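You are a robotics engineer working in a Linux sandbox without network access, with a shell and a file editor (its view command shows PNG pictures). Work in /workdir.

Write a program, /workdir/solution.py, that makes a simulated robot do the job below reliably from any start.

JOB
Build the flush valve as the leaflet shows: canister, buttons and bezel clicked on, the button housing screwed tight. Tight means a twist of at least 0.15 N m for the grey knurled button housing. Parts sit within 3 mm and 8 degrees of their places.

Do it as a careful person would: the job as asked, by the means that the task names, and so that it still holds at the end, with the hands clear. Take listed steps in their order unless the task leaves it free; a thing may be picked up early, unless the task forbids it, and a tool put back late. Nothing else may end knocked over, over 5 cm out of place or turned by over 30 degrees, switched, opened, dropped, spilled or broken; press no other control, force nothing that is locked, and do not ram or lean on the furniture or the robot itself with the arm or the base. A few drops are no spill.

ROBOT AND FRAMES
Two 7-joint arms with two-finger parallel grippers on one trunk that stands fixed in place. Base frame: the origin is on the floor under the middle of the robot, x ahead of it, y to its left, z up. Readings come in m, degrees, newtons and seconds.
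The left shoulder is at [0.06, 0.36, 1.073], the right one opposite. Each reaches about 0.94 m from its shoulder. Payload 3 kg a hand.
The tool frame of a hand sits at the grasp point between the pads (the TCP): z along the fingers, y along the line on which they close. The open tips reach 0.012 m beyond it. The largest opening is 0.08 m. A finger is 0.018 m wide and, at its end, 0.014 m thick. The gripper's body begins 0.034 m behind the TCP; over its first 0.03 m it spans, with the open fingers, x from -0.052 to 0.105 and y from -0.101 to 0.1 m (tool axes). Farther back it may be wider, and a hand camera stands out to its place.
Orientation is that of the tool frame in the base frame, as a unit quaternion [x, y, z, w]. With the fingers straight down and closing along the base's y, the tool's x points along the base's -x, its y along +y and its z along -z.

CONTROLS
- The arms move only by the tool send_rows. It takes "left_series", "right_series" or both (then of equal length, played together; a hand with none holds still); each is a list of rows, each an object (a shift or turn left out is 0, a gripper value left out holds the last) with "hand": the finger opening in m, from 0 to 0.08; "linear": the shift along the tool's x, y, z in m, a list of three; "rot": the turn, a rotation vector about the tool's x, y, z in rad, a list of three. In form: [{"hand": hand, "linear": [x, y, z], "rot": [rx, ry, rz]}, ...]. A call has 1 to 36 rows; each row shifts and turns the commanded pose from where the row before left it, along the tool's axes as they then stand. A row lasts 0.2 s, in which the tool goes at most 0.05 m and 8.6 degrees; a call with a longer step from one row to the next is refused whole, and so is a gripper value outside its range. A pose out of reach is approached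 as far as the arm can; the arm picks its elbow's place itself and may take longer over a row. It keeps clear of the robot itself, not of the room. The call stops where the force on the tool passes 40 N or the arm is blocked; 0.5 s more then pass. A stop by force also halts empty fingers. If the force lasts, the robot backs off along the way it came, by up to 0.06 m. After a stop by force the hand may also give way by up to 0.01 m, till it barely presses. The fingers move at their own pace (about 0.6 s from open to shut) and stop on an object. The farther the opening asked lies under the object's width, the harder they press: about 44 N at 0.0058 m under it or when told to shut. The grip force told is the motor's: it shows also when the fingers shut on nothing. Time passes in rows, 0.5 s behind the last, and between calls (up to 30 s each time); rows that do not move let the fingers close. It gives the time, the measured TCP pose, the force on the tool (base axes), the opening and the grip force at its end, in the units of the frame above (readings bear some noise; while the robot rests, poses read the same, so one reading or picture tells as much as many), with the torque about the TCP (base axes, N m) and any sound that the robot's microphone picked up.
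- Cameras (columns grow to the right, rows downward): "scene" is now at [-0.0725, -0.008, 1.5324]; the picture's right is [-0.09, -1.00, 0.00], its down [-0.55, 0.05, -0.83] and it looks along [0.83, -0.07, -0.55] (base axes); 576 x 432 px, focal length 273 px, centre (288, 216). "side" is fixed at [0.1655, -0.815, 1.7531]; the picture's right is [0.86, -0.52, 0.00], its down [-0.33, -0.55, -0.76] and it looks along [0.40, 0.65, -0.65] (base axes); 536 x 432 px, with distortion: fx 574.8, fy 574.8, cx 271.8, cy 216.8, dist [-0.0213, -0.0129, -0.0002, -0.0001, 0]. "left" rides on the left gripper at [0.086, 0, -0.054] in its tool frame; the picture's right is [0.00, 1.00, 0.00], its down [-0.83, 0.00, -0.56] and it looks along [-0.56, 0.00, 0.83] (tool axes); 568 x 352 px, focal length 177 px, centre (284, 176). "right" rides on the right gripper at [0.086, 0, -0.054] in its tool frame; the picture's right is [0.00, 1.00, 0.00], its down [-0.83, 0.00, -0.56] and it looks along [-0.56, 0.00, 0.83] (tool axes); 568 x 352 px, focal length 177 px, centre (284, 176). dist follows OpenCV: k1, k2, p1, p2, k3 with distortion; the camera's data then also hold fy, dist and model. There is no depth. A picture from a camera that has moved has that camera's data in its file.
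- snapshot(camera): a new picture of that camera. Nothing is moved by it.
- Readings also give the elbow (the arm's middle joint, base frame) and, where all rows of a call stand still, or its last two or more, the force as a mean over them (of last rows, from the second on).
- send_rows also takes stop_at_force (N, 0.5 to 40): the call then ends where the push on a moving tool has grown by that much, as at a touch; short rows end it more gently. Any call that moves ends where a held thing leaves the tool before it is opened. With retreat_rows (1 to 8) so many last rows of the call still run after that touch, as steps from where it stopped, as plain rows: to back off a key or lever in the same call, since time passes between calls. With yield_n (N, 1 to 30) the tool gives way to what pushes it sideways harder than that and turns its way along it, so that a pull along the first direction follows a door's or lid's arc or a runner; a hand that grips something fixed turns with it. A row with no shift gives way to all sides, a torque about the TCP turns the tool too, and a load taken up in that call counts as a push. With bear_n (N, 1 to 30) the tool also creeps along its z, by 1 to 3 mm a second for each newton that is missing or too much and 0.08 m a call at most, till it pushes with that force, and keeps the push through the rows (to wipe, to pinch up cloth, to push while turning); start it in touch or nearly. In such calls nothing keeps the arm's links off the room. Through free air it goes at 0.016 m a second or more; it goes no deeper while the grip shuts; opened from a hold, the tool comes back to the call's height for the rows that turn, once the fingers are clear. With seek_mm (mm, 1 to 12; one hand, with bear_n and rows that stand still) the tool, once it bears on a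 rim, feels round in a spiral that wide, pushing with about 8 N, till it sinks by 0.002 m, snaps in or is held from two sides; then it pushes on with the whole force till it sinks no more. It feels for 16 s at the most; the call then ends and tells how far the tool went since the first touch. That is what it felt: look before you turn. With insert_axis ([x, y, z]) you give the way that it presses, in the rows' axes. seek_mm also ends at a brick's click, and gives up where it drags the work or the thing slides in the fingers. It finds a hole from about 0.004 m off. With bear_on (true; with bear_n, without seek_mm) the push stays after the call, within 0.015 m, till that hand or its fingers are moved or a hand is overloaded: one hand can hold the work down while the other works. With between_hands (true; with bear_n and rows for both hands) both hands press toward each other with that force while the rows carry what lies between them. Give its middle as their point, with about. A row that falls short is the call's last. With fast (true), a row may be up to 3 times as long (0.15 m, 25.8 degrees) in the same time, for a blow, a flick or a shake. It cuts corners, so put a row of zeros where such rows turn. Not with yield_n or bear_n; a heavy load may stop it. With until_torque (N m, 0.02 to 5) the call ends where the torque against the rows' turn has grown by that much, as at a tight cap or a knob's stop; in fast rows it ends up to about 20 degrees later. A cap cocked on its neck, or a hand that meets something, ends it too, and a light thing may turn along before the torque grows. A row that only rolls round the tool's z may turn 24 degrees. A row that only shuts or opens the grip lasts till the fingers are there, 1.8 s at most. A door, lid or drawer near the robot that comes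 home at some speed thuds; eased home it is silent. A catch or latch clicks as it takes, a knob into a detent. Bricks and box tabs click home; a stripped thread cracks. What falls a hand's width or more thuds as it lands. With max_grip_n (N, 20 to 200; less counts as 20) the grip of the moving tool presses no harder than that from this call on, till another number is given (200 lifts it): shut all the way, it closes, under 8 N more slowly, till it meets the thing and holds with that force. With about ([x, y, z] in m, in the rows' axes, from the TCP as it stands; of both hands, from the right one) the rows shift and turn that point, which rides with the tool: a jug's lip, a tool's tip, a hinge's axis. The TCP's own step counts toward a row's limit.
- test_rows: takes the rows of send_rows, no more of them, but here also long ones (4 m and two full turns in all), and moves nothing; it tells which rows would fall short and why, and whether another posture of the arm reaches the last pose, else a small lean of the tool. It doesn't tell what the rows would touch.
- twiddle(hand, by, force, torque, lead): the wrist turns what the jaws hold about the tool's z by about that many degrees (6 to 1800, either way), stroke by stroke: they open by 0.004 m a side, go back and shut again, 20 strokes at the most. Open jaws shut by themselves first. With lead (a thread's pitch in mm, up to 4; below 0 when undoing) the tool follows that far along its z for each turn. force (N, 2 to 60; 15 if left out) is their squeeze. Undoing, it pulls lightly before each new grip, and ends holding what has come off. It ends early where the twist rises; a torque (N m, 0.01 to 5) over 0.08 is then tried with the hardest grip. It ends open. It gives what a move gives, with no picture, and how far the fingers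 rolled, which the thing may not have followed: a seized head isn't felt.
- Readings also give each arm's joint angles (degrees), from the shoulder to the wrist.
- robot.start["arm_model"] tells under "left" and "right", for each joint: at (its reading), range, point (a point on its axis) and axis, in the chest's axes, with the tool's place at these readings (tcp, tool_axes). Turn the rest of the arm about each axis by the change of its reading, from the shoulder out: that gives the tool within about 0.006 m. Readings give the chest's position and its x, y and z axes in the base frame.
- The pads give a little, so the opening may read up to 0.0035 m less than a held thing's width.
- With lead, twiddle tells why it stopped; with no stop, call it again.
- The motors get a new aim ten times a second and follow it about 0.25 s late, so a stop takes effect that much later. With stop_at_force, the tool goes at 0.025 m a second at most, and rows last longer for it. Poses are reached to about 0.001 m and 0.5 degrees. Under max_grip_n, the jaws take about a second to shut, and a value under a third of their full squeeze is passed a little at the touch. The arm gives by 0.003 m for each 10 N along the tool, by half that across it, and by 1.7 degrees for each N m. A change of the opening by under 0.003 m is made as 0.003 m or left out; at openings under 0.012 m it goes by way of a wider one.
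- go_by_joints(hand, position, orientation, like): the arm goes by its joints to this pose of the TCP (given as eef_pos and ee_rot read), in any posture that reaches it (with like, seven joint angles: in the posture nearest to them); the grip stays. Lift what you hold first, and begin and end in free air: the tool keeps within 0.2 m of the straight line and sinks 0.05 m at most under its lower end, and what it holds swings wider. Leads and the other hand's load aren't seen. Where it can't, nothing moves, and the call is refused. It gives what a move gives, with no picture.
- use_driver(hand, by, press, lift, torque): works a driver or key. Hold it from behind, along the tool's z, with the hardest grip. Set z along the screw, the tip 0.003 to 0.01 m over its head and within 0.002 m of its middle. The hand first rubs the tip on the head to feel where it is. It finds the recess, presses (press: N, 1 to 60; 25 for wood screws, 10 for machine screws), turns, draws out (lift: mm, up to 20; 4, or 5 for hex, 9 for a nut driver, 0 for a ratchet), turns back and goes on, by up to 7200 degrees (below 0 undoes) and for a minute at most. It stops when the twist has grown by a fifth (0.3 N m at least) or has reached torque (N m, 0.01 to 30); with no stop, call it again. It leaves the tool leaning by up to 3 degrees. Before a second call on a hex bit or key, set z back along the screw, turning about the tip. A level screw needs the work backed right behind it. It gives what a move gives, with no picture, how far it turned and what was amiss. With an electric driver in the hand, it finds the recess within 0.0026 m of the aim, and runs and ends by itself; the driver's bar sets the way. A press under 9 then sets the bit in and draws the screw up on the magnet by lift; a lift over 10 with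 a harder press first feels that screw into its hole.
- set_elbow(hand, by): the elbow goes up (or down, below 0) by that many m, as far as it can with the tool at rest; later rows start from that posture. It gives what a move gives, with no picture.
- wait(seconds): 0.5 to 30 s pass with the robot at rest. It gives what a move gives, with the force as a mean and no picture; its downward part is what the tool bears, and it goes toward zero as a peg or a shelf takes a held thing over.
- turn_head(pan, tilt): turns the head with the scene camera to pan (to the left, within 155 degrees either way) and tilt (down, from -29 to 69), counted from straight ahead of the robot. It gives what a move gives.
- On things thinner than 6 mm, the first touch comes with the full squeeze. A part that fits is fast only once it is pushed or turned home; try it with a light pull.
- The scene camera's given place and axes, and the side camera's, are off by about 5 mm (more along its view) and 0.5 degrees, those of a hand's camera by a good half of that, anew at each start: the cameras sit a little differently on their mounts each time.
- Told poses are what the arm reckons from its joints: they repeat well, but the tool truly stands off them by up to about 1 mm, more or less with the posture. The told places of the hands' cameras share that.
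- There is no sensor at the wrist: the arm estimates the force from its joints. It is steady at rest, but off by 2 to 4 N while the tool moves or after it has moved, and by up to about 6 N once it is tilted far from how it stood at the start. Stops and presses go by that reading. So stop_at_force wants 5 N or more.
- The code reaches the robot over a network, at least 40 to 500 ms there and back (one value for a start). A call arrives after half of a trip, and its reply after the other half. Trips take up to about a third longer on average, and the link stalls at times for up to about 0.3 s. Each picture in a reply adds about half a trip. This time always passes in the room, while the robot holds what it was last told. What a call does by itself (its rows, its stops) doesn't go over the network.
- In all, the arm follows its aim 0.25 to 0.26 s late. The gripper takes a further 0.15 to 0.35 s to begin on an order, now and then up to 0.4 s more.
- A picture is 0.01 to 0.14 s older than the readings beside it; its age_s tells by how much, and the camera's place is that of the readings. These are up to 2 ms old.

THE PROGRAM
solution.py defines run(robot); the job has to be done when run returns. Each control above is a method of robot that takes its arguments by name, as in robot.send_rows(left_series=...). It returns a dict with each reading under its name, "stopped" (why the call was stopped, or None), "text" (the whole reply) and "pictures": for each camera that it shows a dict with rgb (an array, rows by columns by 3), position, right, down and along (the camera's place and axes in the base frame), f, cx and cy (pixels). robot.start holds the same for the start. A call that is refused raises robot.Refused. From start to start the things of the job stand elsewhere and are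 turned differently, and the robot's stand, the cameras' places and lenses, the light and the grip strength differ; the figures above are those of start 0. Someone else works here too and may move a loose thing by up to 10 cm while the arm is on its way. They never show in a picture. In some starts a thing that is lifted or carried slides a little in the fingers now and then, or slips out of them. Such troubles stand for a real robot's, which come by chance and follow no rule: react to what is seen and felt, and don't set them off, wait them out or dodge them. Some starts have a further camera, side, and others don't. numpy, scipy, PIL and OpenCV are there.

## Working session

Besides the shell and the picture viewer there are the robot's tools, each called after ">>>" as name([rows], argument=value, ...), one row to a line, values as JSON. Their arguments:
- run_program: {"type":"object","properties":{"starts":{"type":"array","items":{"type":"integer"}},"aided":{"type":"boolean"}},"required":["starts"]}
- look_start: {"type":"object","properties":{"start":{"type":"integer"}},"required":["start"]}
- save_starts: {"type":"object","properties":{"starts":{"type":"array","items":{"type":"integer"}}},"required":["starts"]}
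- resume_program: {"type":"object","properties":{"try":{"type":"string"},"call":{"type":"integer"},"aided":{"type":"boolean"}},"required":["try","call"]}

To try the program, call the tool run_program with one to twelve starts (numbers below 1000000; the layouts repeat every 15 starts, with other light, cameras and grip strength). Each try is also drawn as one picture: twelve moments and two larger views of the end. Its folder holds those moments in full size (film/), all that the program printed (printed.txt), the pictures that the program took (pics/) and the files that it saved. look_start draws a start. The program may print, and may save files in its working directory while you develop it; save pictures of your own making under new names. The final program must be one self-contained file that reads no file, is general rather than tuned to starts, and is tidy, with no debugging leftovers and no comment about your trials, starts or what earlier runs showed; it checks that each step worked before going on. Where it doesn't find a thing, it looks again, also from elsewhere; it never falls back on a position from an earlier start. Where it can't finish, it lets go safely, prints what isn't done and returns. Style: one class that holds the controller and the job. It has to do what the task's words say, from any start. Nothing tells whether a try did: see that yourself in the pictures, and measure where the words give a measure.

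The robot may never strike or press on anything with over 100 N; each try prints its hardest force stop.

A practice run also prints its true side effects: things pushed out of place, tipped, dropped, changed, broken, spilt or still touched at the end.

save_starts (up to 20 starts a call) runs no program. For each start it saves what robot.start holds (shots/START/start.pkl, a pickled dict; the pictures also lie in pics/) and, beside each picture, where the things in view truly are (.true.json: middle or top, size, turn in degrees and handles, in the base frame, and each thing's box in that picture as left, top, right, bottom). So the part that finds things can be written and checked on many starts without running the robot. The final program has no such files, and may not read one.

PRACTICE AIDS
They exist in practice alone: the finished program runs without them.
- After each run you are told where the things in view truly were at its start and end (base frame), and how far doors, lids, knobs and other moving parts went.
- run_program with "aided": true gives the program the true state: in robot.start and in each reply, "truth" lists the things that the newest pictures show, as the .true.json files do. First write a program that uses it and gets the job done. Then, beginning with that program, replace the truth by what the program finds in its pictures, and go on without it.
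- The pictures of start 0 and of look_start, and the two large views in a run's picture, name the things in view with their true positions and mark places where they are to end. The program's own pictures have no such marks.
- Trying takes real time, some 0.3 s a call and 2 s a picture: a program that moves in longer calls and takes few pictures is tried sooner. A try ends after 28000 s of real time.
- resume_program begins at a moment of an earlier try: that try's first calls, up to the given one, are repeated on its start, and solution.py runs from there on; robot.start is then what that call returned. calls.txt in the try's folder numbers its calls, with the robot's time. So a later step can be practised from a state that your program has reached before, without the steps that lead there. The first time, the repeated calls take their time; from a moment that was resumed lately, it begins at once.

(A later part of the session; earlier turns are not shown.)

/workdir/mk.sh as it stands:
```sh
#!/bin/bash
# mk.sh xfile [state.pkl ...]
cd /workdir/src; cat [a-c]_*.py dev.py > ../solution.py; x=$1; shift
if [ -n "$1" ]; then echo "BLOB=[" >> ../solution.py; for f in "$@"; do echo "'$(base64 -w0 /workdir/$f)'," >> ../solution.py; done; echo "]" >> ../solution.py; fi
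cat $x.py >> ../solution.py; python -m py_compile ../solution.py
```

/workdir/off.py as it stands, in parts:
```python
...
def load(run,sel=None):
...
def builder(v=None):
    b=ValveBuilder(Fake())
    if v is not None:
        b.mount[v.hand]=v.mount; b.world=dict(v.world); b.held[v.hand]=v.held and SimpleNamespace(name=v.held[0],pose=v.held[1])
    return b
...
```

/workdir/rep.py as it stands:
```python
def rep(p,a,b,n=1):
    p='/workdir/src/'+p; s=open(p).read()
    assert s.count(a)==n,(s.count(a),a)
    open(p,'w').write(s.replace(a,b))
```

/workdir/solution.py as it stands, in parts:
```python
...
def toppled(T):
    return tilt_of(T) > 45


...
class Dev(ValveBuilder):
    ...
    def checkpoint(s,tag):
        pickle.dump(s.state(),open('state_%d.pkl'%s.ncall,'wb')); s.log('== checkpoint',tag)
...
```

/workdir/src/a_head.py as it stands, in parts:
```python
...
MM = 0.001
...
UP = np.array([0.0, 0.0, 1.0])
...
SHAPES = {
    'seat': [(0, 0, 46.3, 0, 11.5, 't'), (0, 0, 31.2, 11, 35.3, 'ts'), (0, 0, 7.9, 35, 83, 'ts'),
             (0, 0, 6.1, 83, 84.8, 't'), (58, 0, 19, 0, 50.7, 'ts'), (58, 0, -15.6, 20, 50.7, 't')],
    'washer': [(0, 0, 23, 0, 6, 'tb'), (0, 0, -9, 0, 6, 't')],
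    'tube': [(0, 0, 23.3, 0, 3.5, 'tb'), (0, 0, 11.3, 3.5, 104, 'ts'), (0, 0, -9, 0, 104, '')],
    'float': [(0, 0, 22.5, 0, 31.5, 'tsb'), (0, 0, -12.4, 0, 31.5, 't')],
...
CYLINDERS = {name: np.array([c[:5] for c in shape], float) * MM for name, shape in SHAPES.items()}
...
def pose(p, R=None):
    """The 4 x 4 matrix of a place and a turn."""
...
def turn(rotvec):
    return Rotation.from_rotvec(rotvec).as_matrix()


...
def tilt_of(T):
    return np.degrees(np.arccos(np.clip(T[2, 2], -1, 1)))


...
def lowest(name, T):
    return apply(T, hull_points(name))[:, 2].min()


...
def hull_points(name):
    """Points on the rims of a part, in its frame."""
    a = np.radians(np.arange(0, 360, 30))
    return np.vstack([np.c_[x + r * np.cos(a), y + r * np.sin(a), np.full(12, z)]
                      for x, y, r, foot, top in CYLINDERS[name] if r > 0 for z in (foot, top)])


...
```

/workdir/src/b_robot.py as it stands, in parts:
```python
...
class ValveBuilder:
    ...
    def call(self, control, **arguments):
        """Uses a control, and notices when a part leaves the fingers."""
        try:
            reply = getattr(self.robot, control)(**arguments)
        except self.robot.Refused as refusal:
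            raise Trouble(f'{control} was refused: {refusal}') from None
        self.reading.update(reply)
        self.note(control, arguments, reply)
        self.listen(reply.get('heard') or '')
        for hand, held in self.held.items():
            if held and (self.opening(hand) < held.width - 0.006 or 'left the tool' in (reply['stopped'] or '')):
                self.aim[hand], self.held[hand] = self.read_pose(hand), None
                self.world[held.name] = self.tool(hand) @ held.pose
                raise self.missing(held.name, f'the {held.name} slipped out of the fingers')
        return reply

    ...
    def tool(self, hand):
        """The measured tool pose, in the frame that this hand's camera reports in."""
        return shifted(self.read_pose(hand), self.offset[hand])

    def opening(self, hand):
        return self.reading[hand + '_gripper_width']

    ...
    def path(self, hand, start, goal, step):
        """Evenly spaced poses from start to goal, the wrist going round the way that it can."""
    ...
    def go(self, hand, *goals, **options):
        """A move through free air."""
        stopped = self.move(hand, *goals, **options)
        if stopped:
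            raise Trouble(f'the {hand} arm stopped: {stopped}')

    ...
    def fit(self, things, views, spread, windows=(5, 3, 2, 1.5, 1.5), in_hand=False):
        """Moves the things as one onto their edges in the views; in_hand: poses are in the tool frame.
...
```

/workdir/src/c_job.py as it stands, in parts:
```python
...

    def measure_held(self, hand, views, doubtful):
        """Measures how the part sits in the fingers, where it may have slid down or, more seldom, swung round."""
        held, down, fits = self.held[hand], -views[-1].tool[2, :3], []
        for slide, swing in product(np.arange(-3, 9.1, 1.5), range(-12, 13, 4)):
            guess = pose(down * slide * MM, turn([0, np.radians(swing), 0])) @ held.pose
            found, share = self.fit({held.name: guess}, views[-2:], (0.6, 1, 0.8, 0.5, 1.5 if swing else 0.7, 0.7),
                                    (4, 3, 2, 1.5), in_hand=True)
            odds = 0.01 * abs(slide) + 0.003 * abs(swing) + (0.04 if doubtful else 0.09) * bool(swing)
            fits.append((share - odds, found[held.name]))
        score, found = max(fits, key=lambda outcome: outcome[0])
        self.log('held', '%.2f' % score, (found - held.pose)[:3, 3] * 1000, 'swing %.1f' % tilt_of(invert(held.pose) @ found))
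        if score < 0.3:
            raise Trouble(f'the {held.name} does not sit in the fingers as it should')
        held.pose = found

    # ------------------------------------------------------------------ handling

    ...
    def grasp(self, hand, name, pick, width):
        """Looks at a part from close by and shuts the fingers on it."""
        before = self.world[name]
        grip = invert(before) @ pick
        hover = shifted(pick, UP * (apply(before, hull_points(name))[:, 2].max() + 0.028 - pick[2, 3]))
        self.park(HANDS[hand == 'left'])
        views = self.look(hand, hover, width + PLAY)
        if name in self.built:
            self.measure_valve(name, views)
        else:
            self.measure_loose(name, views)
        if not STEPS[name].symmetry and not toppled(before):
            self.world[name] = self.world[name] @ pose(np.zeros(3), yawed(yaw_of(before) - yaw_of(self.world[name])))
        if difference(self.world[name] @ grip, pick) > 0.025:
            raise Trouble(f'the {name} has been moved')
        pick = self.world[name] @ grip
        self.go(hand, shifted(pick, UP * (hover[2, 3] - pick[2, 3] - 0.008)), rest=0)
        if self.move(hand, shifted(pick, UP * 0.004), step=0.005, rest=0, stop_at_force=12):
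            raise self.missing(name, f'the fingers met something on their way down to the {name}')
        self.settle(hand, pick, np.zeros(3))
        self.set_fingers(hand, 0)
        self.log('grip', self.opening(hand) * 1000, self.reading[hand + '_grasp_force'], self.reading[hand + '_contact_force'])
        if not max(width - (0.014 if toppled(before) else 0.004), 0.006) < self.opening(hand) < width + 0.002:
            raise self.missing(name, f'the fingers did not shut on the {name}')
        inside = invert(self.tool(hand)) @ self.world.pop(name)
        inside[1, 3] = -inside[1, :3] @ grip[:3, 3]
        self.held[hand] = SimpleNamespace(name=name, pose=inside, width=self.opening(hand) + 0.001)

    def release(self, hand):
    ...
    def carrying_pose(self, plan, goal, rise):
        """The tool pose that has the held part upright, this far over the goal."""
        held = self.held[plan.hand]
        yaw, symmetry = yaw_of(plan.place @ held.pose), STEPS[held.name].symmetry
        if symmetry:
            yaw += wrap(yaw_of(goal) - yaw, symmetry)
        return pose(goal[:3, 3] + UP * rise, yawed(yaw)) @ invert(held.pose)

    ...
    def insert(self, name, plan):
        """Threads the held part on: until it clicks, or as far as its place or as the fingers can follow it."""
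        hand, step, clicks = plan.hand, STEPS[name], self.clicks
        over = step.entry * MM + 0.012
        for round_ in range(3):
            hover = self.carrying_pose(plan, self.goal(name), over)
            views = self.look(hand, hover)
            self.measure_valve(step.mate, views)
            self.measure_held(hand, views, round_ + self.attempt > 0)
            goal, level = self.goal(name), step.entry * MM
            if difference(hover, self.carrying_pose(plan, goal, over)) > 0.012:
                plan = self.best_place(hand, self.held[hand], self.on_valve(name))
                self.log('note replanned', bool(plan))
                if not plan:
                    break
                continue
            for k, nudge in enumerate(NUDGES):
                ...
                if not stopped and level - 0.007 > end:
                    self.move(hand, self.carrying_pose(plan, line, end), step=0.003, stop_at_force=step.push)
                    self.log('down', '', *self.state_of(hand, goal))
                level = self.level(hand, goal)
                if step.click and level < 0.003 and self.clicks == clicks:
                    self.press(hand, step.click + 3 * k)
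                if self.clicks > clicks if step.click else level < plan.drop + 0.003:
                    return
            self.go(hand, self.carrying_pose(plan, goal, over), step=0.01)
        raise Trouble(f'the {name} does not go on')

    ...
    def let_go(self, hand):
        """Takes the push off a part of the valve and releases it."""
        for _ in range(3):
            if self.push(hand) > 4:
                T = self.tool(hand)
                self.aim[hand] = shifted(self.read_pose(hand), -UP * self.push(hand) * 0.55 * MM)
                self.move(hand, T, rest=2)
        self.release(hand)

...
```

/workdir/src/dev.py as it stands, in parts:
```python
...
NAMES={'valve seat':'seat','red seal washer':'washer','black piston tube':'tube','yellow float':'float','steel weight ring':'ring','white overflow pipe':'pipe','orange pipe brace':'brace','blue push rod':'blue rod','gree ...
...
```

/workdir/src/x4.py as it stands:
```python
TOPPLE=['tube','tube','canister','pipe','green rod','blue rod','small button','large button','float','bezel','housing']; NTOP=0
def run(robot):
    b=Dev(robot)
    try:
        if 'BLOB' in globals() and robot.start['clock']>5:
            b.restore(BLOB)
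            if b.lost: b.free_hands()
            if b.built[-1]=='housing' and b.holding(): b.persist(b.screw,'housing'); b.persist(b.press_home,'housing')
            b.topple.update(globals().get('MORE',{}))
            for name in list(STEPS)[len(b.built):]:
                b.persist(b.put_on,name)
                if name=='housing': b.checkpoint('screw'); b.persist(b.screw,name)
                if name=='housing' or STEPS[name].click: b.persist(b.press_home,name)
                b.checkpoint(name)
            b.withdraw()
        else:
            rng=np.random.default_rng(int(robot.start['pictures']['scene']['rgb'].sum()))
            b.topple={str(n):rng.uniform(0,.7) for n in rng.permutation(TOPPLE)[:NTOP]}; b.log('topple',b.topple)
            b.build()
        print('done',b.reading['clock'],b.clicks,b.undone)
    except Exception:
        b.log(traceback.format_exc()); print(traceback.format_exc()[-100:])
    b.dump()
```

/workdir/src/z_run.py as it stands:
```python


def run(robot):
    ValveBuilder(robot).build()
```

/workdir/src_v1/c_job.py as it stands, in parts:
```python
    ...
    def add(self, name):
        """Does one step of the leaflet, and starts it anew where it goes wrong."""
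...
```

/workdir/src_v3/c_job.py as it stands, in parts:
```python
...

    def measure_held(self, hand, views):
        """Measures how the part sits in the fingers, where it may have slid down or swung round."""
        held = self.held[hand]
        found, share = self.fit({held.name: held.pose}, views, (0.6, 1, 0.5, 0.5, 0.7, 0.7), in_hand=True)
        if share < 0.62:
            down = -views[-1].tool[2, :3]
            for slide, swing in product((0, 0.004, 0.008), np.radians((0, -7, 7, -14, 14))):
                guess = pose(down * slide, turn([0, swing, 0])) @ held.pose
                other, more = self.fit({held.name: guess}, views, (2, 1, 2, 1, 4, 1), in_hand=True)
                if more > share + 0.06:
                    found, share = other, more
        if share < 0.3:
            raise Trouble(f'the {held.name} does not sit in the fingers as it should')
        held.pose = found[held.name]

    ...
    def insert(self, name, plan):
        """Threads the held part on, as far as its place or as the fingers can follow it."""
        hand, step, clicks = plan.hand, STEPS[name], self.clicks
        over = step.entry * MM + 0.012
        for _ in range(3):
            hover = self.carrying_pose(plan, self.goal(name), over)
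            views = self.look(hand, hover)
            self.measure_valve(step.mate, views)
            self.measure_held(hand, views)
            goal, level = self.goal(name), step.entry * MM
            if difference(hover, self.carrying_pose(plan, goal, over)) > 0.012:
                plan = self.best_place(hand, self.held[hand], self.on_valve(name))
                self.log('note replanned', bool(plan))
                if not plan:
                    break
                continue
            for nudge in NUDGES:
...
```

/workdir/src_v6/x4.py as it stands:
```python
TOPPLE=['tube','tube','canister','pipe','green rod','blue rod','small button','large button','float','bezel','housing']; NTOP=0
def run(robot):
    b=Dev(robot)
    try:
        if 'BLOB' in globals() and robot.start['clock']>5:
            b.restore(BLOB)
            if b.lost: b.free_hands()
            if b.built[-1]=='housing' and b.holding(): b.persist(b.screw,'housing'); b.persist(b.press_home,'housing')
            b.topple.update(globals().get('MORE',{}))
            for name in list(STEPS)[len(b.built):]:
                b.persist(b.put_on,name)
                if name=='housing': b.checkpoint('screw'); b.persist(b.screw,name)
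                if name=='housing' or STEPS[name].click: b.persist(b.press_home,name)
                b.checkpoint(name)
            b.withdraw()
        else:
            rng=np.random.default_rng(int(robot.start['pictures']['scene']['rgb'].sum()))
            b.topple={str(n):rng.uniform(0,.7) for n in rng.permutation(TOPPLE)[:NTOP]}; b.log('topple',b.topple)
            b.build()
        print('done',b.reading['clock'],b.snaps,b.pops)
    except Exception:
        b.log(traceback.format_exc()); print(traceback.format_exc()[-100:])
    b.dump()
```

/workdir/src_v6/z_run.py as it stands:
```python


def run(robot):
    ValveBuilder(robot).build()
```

View /tmp/a.png

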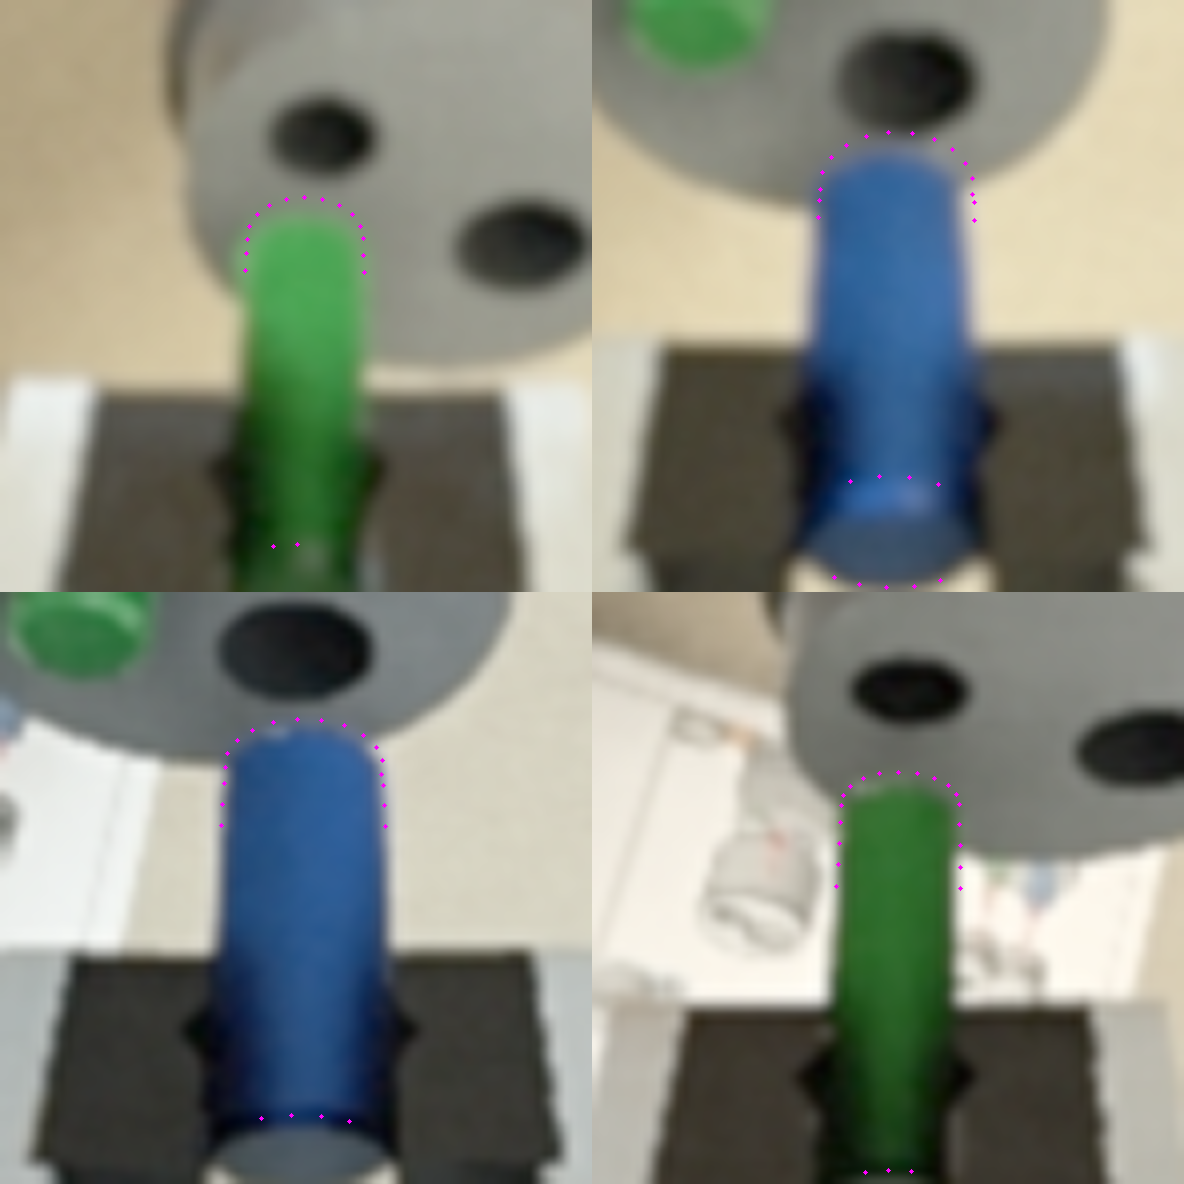

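```bash
cd /workdir && cat > /tmp/s2.py <<'EOF'
exec(open('/workdir/off.py').read())
import collections
out=collections.defaultdict(list)
for d in sorted(glob.glob('runs/0*')):
    try: D=pickle.load(open(d+'/trace.pkl','rb'))
    except Exception: continue
    truth={n:tr for n,c,kw,t,tr in D['trace'] if c!='fit' and tr}
    views={v['n']:v for v in D['views']}; seen=set()
    for n,c,kw,t,tr in D['trace']:
        if c=='fit' and kw['kw'].get('in_hand') and n in truth and n not in seen and kw['views'][-1] in views:
            seen.add(n); v=views[kw['views'][-1]]
            if not kw['held'].get(v['hand']): continue
            name,P=kw['held'][v['hand']]; T=v['tool']@P
            x=[x for x in truth[n] if NAMES.get(x['name'])==name]
            if x: out[name].append((d[5:],n,x[0]['tilt'],round(tilt_of(T),1),round((x[0]['foot_top_z'][0]-lowest(name,T))*1000,1)))
for k,v in out.items():
    a=np.array([x[2:] for x in v]); print(k,len(v),'dz median %.1f'%np.median(a[:,2]))
    for x in v:
        if abs(x[2]-x[3])>1.9 or abs(x[4]-np.median(a[:,2]))>2: print('    ',x)
EOF
python /tmp/s2.py
```

```text
washer 51 dz median -0.1
     ('007_start13', 36, 2, np.float64(0.0), np.float64(-0.8))
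     ('017_start114', 61, 2, np.float64(0.0), np.float64(-0.7))
     ('019_start129', 78, 2, np.float64(0.0), np.float64(-0.8))
tube 45 dz median 0.0
float 47 dz median 0.0
ring 46 dz median -0.1
     ('016_start107', 130, 0, np.float64(0.2), np.float64(2.2))
     ('030_start150', 159, 0, np.float64(0.2), np.float64(-4.9))
canister 46 dz median 0.1
pipe 45 dz median -0.1
     ('022_start147', 211, 180, np.float64(0.2), np.float64(0.3))
brace 46 dz median -0.2
     ('030_start151', 232, 0, np.float64(0.3), np.float64(-6.0))
     ('030_start151', 274, 1, np.float64(0.3), np.float64(-6.4))
housing 41 dz median -0.2
green rod 43 dz median 0.0
     ('022_start141', 398, 8, np.float64(0.2), np.float64(-0.7))
     ('022_start141', 446, 9, np.float64(0.1), np.float64(-0.4))
     ('022_start141', 486, 9, np.float64(0.1), np.float64(-0.5))
blue rod 40 dz median 0.0
small button 42 dz median 0.1
     ('030_start151', 452, 5, np.float64(0.2), np.float64(0.3))
     ('030_start151', 458, 3, np.float64(0.1), np.float64(-0.5))
     ('030_start153', 473, 13, np.float64(0.3), np.float64(-1.1))
     ('033_start164', 426, 8, np.float64(0.3), np.float64(-2.5))
large button 37 dz median 0.0
bezel 40 dz median 0.0
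     ('030_start156', 503, 6, np.float64(0.3), np.float64(-1.6))
     ('030_start156', 553, 5, np.float64(0.4), np.float64(-0.8))
     ('033_start175', 498, 1, np.float64(0.3), np.float64(-10.1))
```

```bash
cd /workdir && python sm.py 030_start151 | grep -i "button\|brace" | cut -c1-420; python sm.py 030_start153 | grep -i "small" | cut -c1-420; python sm.py 030_start156 | grep -i "bezel" | cut -c1-520;python sm.py 033_start175 | grep -i "bezel" | cut -c1-520; python sm.py 033_start164 | grep -i "small" | cut -c1-620
```

```text
213/446s brace left p10 10 67 -28 d0 .97 .46 g44.1 .75 .82 h.65 o v5.9 X X X X X X X X X X .68 .77 h.23 h.23 h.28 h.22 h.30 h.21 h.50 h.27 h.25 h.29 h.18 h.79 h.32 h.28 h.28 h.28 o v-0.37 <moved brace [ 0. -1. -6.] yaw 0> .43
435/841s small button right p5 5 10 61 d0 .90 g16.0 .79 .81 .82 .82 .83 .81 .80 .80 h.44 h.53 h.67 h.55 h.52 h.41 h.62 h.59 h.62 h.49 h.56 h.67 h.54 h.65 h.49 h.50 <replanned True> .75 .83 .83 .83 .83 .83 .84 .83 h.66 h.72 h.62 h.76 h.57 h.69 h.40 h.51 h.49 h.52 h.58 h.59 h.57 h.50 h.56 h.54 o v0.52 SNAP click14
466/897s large button right p10 10 30 68 d0 .85 g22.5 .80 .83 .85 .86 .86 .86 .86 .85 h.84 o v1. SNAP click14
448/939s small button right p0 0 20 -48 d0 .83 g15.8 .72 .83 .83 .82 .82 .81 .81 .81 h.51 h.49 h.47 h.53 h.52 h.58 h.59 h.36 h.50 h.32 h.38 h.56 h.61 h.44 h.35 h.41 <replanned True> .72 .84 .83 .83 .83 .83 .83 .83 h.52 h.58 h.65 h.48 h.82 h.50 h.55 h.47 h.34 h.46 h.40 h.51 h.45 h.32 h.46 h.26 <replanned True> .73 .84 .85 .84 .84 .84 .83 .82 h.88 h.90 h.75 h.81 h.56 h.81 h.58 h.50 h.45 h.42 h.46 h.52 h.52 h.47 h.47 h.
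432/759s bezel left p5 5 0 -28 d0 .94 g54.6 .65 .85 .85 .85 .84 .83 .83 .82 h.34 h.31 h.37 h.50 h.33 h.37 h.32 h.27 h.32 h.34 h.31 h.23 h.26 h.28 h.26 h.31 o v5.02 X X X X o v4.83 X X X X X .60 .83 .85 .84 .84 .83 .83 .81 h.49 h.50 h.39 h.36 h.40 h.37 h.37 h.28 h.28 h.30 h.25 h.21 h.26 h.25 h.22 h.29 o v4.71 X X X X o v5.11 o v4.92 X X X X .58 .84 .84 .84 .84 .84 .83 .84 h.50 h.52 h.44 h.38 h.41 h.37 h.39 h.26 h.31 h.32 h.26 h.23 h.26 h.23 h.25 h.29 o v4.41 X X X X X X o v-1.38 SNAP click39
480/936s bezel right p5 5 0 -8 d0 .98 g54.1 .69 h.25 H.80 [1.07 0.12 9.71] swing 0.4 o v0.34 SNAP, POP click18
504/984s poke bezel .62 click28
515/1008s poke bezel .72 click31
526/1029s poke bezel .77 click34
534/1043s poke bezel .76 click37
542/1058s poke bezel .76 click40
551/1075s poke bezel .74 click43
560/1092s poke bezel .76 click46
571/1113s poke bezel .77 click49
403/761s small button right p5 5 0 -35 d0 .77 g15.5 .66 h.57 H.62 [ 2.29 -0.06 -1.12] swing 7.5 <replanned True> .66 h.72 H.72 X o POP v5.65 SNAP X
437/821s poke small button .66 click28
448/843s poke small button .64 click31
458/860s poke small button .69 click34 <the left arm stopped: it fell short>
468/877s poke small button .71 click37 <the left arm stopped: it fell short>
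479/896s poke small button .70 click40 <the left arm stopped: it fell short>
490/915s poke small button .70 click43 <the left arm stopped: it fell short>
500/932s poke small button .71 click46 <the left arm stopped: it fell short>
510/948s poke small button .71 click49 <the left arm stopped: it fell short>
```

```bash
cd /workdir && cat > /tmp/h4.py <<'EOF'
exec(open('/workdir/off.py').read())
def cases(names):
    for d in sorted(glob.glob('/workdir/runs/033*')):
        D=pickle.load(open(d+'/trace.pkl','rb')); seen=set()
        for n,c,kw,_,_ in D['trace']:
            if c=='fit' and kw['kw'].get('in_hand') and list(kw['things'])[0] in names and list(kw['things'])[0] not in seen:
                seen.add(list(kw['things'])[0]); V,_=load(d,lambda i,k:k in kw['views']); yield d[-3:],n,kw,[V[k] for k in kw['views']]
def table(kw,views,swings):
    v=views[-1]; b=builder(v); b.mount=kw['mount']; b.world=kw['world']; name,P=kw['held'][v.hand]; b.held[v.hand]=SimpleNamespace(name=name,pose=P)
    down=-v.tool[2,:3]; out=[]
    for swing in swings:
        row=[]
        for slide in (-3,-1.5,0,1.5,3):
            g=pose(down*slide*MM,turn([0,np.radians(swing),0]))@P
            f,s=b.fit({name:g},views,(0.6,1,0.8,0.5,1.5 if swing else .7,.7),(4,3,2,1.5),in_hand=True); row.append((s-.01*abs(slide)-.003*abs(swing),(v.tool@f[name]-v.tool@P)[:3,3]@np.c_[v.tool[:3,1],np.cross(UP,v.tool[:3,1]),UP]*1000))
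        out.append(max(row,key=lambda r:r[0]))
    return out
def use(name,shape):
    SHAPES[name]=shape; CYLINDERS[name]=np.array([c[:5] for c in shape],float)*MM; hull_points.cache_clear()
if __name__=='__main__':
  C=list(cases(['green rod','blue rod']))
  for tag,f in dict(old=lambda r:[(0,0,r,0,30,'ts')],a=lambda r:[(0,0,r,1.2,30,'ts')],b=lambda r:[(0,0,r,1.2,29.2,'ts')],c=lambda r:[(0,0,r,1.6,29.2,'ts'),(0,0,r-1,29,30,'t')],d=lambda r:[(0,0,r,1.8,30,'ts')],e=lambda r:[(0,0,r-1.2,0,2,''),(0,0,r,1.6,30,'ts')]).items():
    use('green rod',f(4.7)); use('blue rod',f(6.2))
    R=[table(kw,views,(0,-8,-4,4,8)) for _,n,kw,views in C]
    s=np.array([r[0][0] for r in R]); m=np.array([max(x[0] for x in r[1:])-r[0][0] for r in R]); sh=np.array([r[0][1] for r in R])
    print(tag,'share %.2f min %.2f'%(s.mean(),s.min()),'swing margin',np.sort(m)[-4:],'shift',sh.mean(0),sh.std(0),flush=True)
EOF
time python /tmp/h4.py
```

```text
old share 0.83 min 0.67 swing margin [0.13 0.14 0.16 0.17] shift [-0.04 -0.13  1.42] [0.19 0.14 0.65]
a share 0.85 min 0.66 swing margin [0.11 0.12 0.16 0.31] shift [-0.04 -0.07  0.34] [0.19 0.23 0.71]
b share 0.82 min 0.71 swing margin [0.12 0.15 0.17 0.17] shift [-0.03  0.01  0.6 ] [0.2  0.22 0.63]
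c share 0.76 min 0.56 swing margin [0.07 0.13 0.16 0.24] shift [-0.04  0.15  0.6 ] [0.18 0.09 0.55]
d share 0.84 min 0.71 swing margin [0.13 0.17 0.17 0.18] shift [-0.04  0.03 -0.01] [0.2  0.19 0.54]
e share 0.83 min 0.67 swing margin [0.11 0.13 0.14 0.14] shift [-0.02 -0.07  0.19] [0.19 0.24 0.5 ]
real	0m30.430s
user	0m30.208s
sys	0m0.240s
```

```bash
cd /workdir && cat > /tmp/e.py <<'EOF'
import sys; sys.path.insert(0,'/workdir')
from rep import rep
rep('c_job.py','''    def measure_held(self, hand, views, doubtful):
        """Measures how the part sits in the fingers, where it may have slid down or, more seldom, swung round."""
        held, down, fits = self.held[hand], -views[-1].tool[2, :3], []
        for slide, swing in product(np.arange(-3, 9.1, 1.5), range(-12, 13, 4)):
            guess = pose(down * slide * MM, turn([0, np.radians(swing), 0])) @ held.pose
            found, share = self.fit({held.name: guess}, views[-2:], (0.6, 1, 0.8, 0.5, 1.5 if swing else 0.7, 0.7),
                                    (4, 3, 2, 1.5), in_hand=True)
            odds = 0.01 * abs(slide) + 0.003 * abs(swing) + (0.04 if doubtful else 0.09) * bool(swing)
            fits.append((share - odds, found[held.name]))
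        score, found = max(fits, key=lambda outcome: outcome[0])
''','''    def measure_held(self, hand, views):
        """Measures how the part sits in the fingers: it may have slid down and, in a doubtful grip, swung round."""
        held, down, fits = self.held[hand], -views[-1].tool[2, :3], []
        for slide, swing in product(np.arange(-3, 12.1, 1.5), range(-12, 13, 4) if held.doubtful else [0]):
            guess = pose(down * slide * MM, turn([0, np.radians(swing - held.swing), 0])) @ held.pose
            found, share = self.fit({held.name: guess}, views[-2:], (0.6, 1, 0.8, 0.5, 1.5 if swing else 0.7, 0.7),
                                    (4, 3, 2, 1.5), in_hand=True)
            fits.append((share - 0.01 * abs(slide) - 0.003 * abs(swing) - 0.06 * bool(swing), swing, found[held.name]))
        score, swing, found = max(fits, key=lambda outcome: outcome[0])
''')
rep('c_job.py','''        held.pose = found

''','''        held.pose, held.swing = found, swing

''')
rep('c_job.py','''        self.held[hand] = SimpleNamespace(name=name, pose=inside, width=self.opening(hand) + 0.001)
''','''        self.held[hand] = SimpleNamespace(name=name, pose=inside, width=self.opening(hand) + 0.001,
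                                          doubtful=toppled(before), swing=0)
''')
rep('c_job.py','''        for round_ in range(3):
            hover''','''        for _ in range(3):
            hover''')
rep('c_job.py','self.measure_held(hand, views, round_ + self.attempt > 0)','self.measure_held(hand, views)')
rep('c_job.py','''            self.go(hand, self.carrying_pose(plan, goal, over), step=0.01)
        raise''','''            self.held[hand].doubtful = True
            self.go(hand, self.carrying_pose(plan, goal, over), step=0.01)
        raise''')
rep('c_job.py','0.004), 0.006) < self.opening(hand)','0.004), 0.004) < self.opening(hand)')
rep('b_robot.py','''            if held and (self.opening(hand) < held.width - 0.006 or 'left the tool' in (reply['stopped'] or '')):
''','''            if held and (self.opening(hand) < max(held.width - 0.006, 0.003)
                         or 'left the tool' in (reply['stopped'] or '')):
''')
rep('x4.py',"                b.checkpoint(name)\n","                b.checkpoint(name)\n                if name==globals().get('LAST'): break\n")
EOF
python /tmp/e.py; ./mk.sh x4 runs/033_start171/state_220.pkl; echo "LAST='brace'" >> solution.py; tail -3 solution.py | cut -c1-100
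```

```text
        b.log(traceback.format_exc()); print(traceback.format_exc()[-100:])
    b.dump()
LAST='brace'
```

>>> resume_program(try="033_start171", call=220, aided=true)

```text
start 171: the program ran to its end; ended at 508 s after 47 calls; force stops 0; side effects: none; picture: runs/049_start171/film.png
truly, at the start (base frame, m): valve seat middle [0.777, 0.001, 0.782], turned -110.0 degrees; red seal washer middle [0.848, -0.248, 0.761], turned -111.0 degrees; black piston tube middle [0.861, 0.143, 0.792], turned -81.0 degrees; yellow float middle [0.703, 0.192, 0.756], turned -88.0 degrees; steel weight ring middle [0.578, 0.107, 0.745], turned -74.0 degrees; white overflow pipe middle [0.798, -0.379, 0.81], turned -111.0 degrees; orange pipe brace middle [0.788, 0.297, 0.745], turned -90.0 degrees; blue push rod middle [0.828, -0.3, 0.763], turned -111.0 degrees; green push rod middle [0.814, -0.337, 0.763], turned -111.0 degrees; blue valve canister middle [0.872, 0.253, 0.796], turned -99.0 degrees; grey knurled button housing middle [0.636, 0.256, 0.76], turned -90.0 degrees; large flush button middle [0.734, -0.11, 0.749], turned -93.0 degrees; small flush button middle [0.718, -0.217, 0.749], turned -91.0 degrees; chrome button bezel middle [0.6, -0.133, 0.756], turned -107.0 degrees; valve parts board middle [0.823, -0.314, 0.755], turned -111.0 degrees
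truly, at the end (base frame, m): valve seat middle [0.74, 0.007, 0.782], turned -109.0 degrees; black piston tube middle [0.745, 0.021, 0.834], turned -121.0 degrees; white overflow pipe middle [0.726, -0.033, 0.824], turned -40.0 degrees; orange pipe brace middle [0.736, -0.006, 0.866], turned -109.0 degrees; blue push rod middle [0.828, -0.3, 0.763], turned -111.0 degrees; green push rod middle [0.814, -0.337, 0.763], turned -111.0 degrees; blue valve canister middle [0.745, 0.021, 0.832], turned -119.0 degrees; grey knurled button housing middle [0.636, 0.256, 0.76], turned -90.0 degrees; large flush button middle [0.734, -0.11, 0.749], turned -93.0 degrees; small flush button middle [0.718, -0.217, 0.749], turned -91.0 degrees; chrome button bezel middle [0.6, -0.133, 0.756], turned -107.0 degrees; valve parts board middle [0.823, -0.314, 0.755], turned -111.0 degrees
done 508.0 1 0
```

```bash
cd /workdir; grep -v "settle\|    fit" runs/049*/log.txt | cut -c1-200; ls /workdir/runs | head -80 | tr '\n' ' '
```

```text
[229 440s]    leads 0 0.79 [857.9 282.1 740. ] yaw 88.9 tilt 0.0; 0.34 [880.2 271.1 740. ] yaw 38.1 tilt 0.0; 0.33 [880.8 292.6 740. ] yaw 140.4 tilt 0.0;
[229 440s] truth brace [859. 282. 740.] yaw -91.0 tilt 0.0;
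[229 440s] note found brace [857.9 282.1 740. ] yaw 88.9 tilt 0.0
[229 440s] ===== brace left pitch 15 15 rolls 1 -1 drop 0 to table
[239 456s] note moved brace [6. 0. 0.] yaw 6
[239 456s] grip 5.8 43.5 [-0.4, 3.3, -0.5]
[242 466s]   >> stopped in row 6 (left hand): the force on the tool changed by as much 
[244 469s] ===== brace right pitch 0 0 rolls -26 -43 drop 0 
[253 484s] grip 43.9 44.0 [-0.2, 0.6, -2.3]
[260 493s] held 0.60 [-0.13  0.16 -1.07] swing 0.1
[262 498s] entry False [ 0.37  0.11 19.98] 0.22 [0.7, 1.6, 0.1] 43.9
[263 501s]   >> stopped in row 9 (right hand): the force on the tool changed by as muc 
[263 501s] down  [0.67 0.11 1.48] 0.22 [1.2, 0.9, 1.2] 43.9
[264 503s] note moved brace [ 0.  0. -7.] yaw 0
[266 504s] truth brace [736.  -6. 854.] yaw -109.0 tilt 0.0;
[266 504s] == checkpoint brace
002_start6 003_start3 004_start1 005_start4 006_start16 006_start27 006_start41 006_start7 007_start13 008_start13 009_start13 010_start13 011_start13 012_start13 013_start13 014_start13 015_start13 016_start105 016_start107 016_start111 016_start114 017_start105 017_start111 017_start114 017_start118 019_start120 019_start121 019_start122 019_start123 019_start124 019_start125 019_start126 019_start127 019_start128 019_start129 020_start132 020_start133 020_start134 020_start136 020_start139 020_start140 021_start1 022_start141 022_start142 022_start143 022_start144 022_start145 022_start146 022_start147 022_start148 023_start148 024_start147 025_start147 026_start148 027_start147 028_start147 029_start148 030_start149 030_start150 030_start151 030_start152 030_start153 030_start154 030_start155 030_start156 031_start157 031_start158 031_start159 031_start160 031_start161 031_start162 031_start163 031_start164 031_start165 031_start166 032_start166 033_start158 033_start160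 033_start164 033_start167 
```

```bash
cd /workdir && python final.py /workdir/final_v2.py && ./mk.sh x4
```

```text
lines 1522 over 120: []
```

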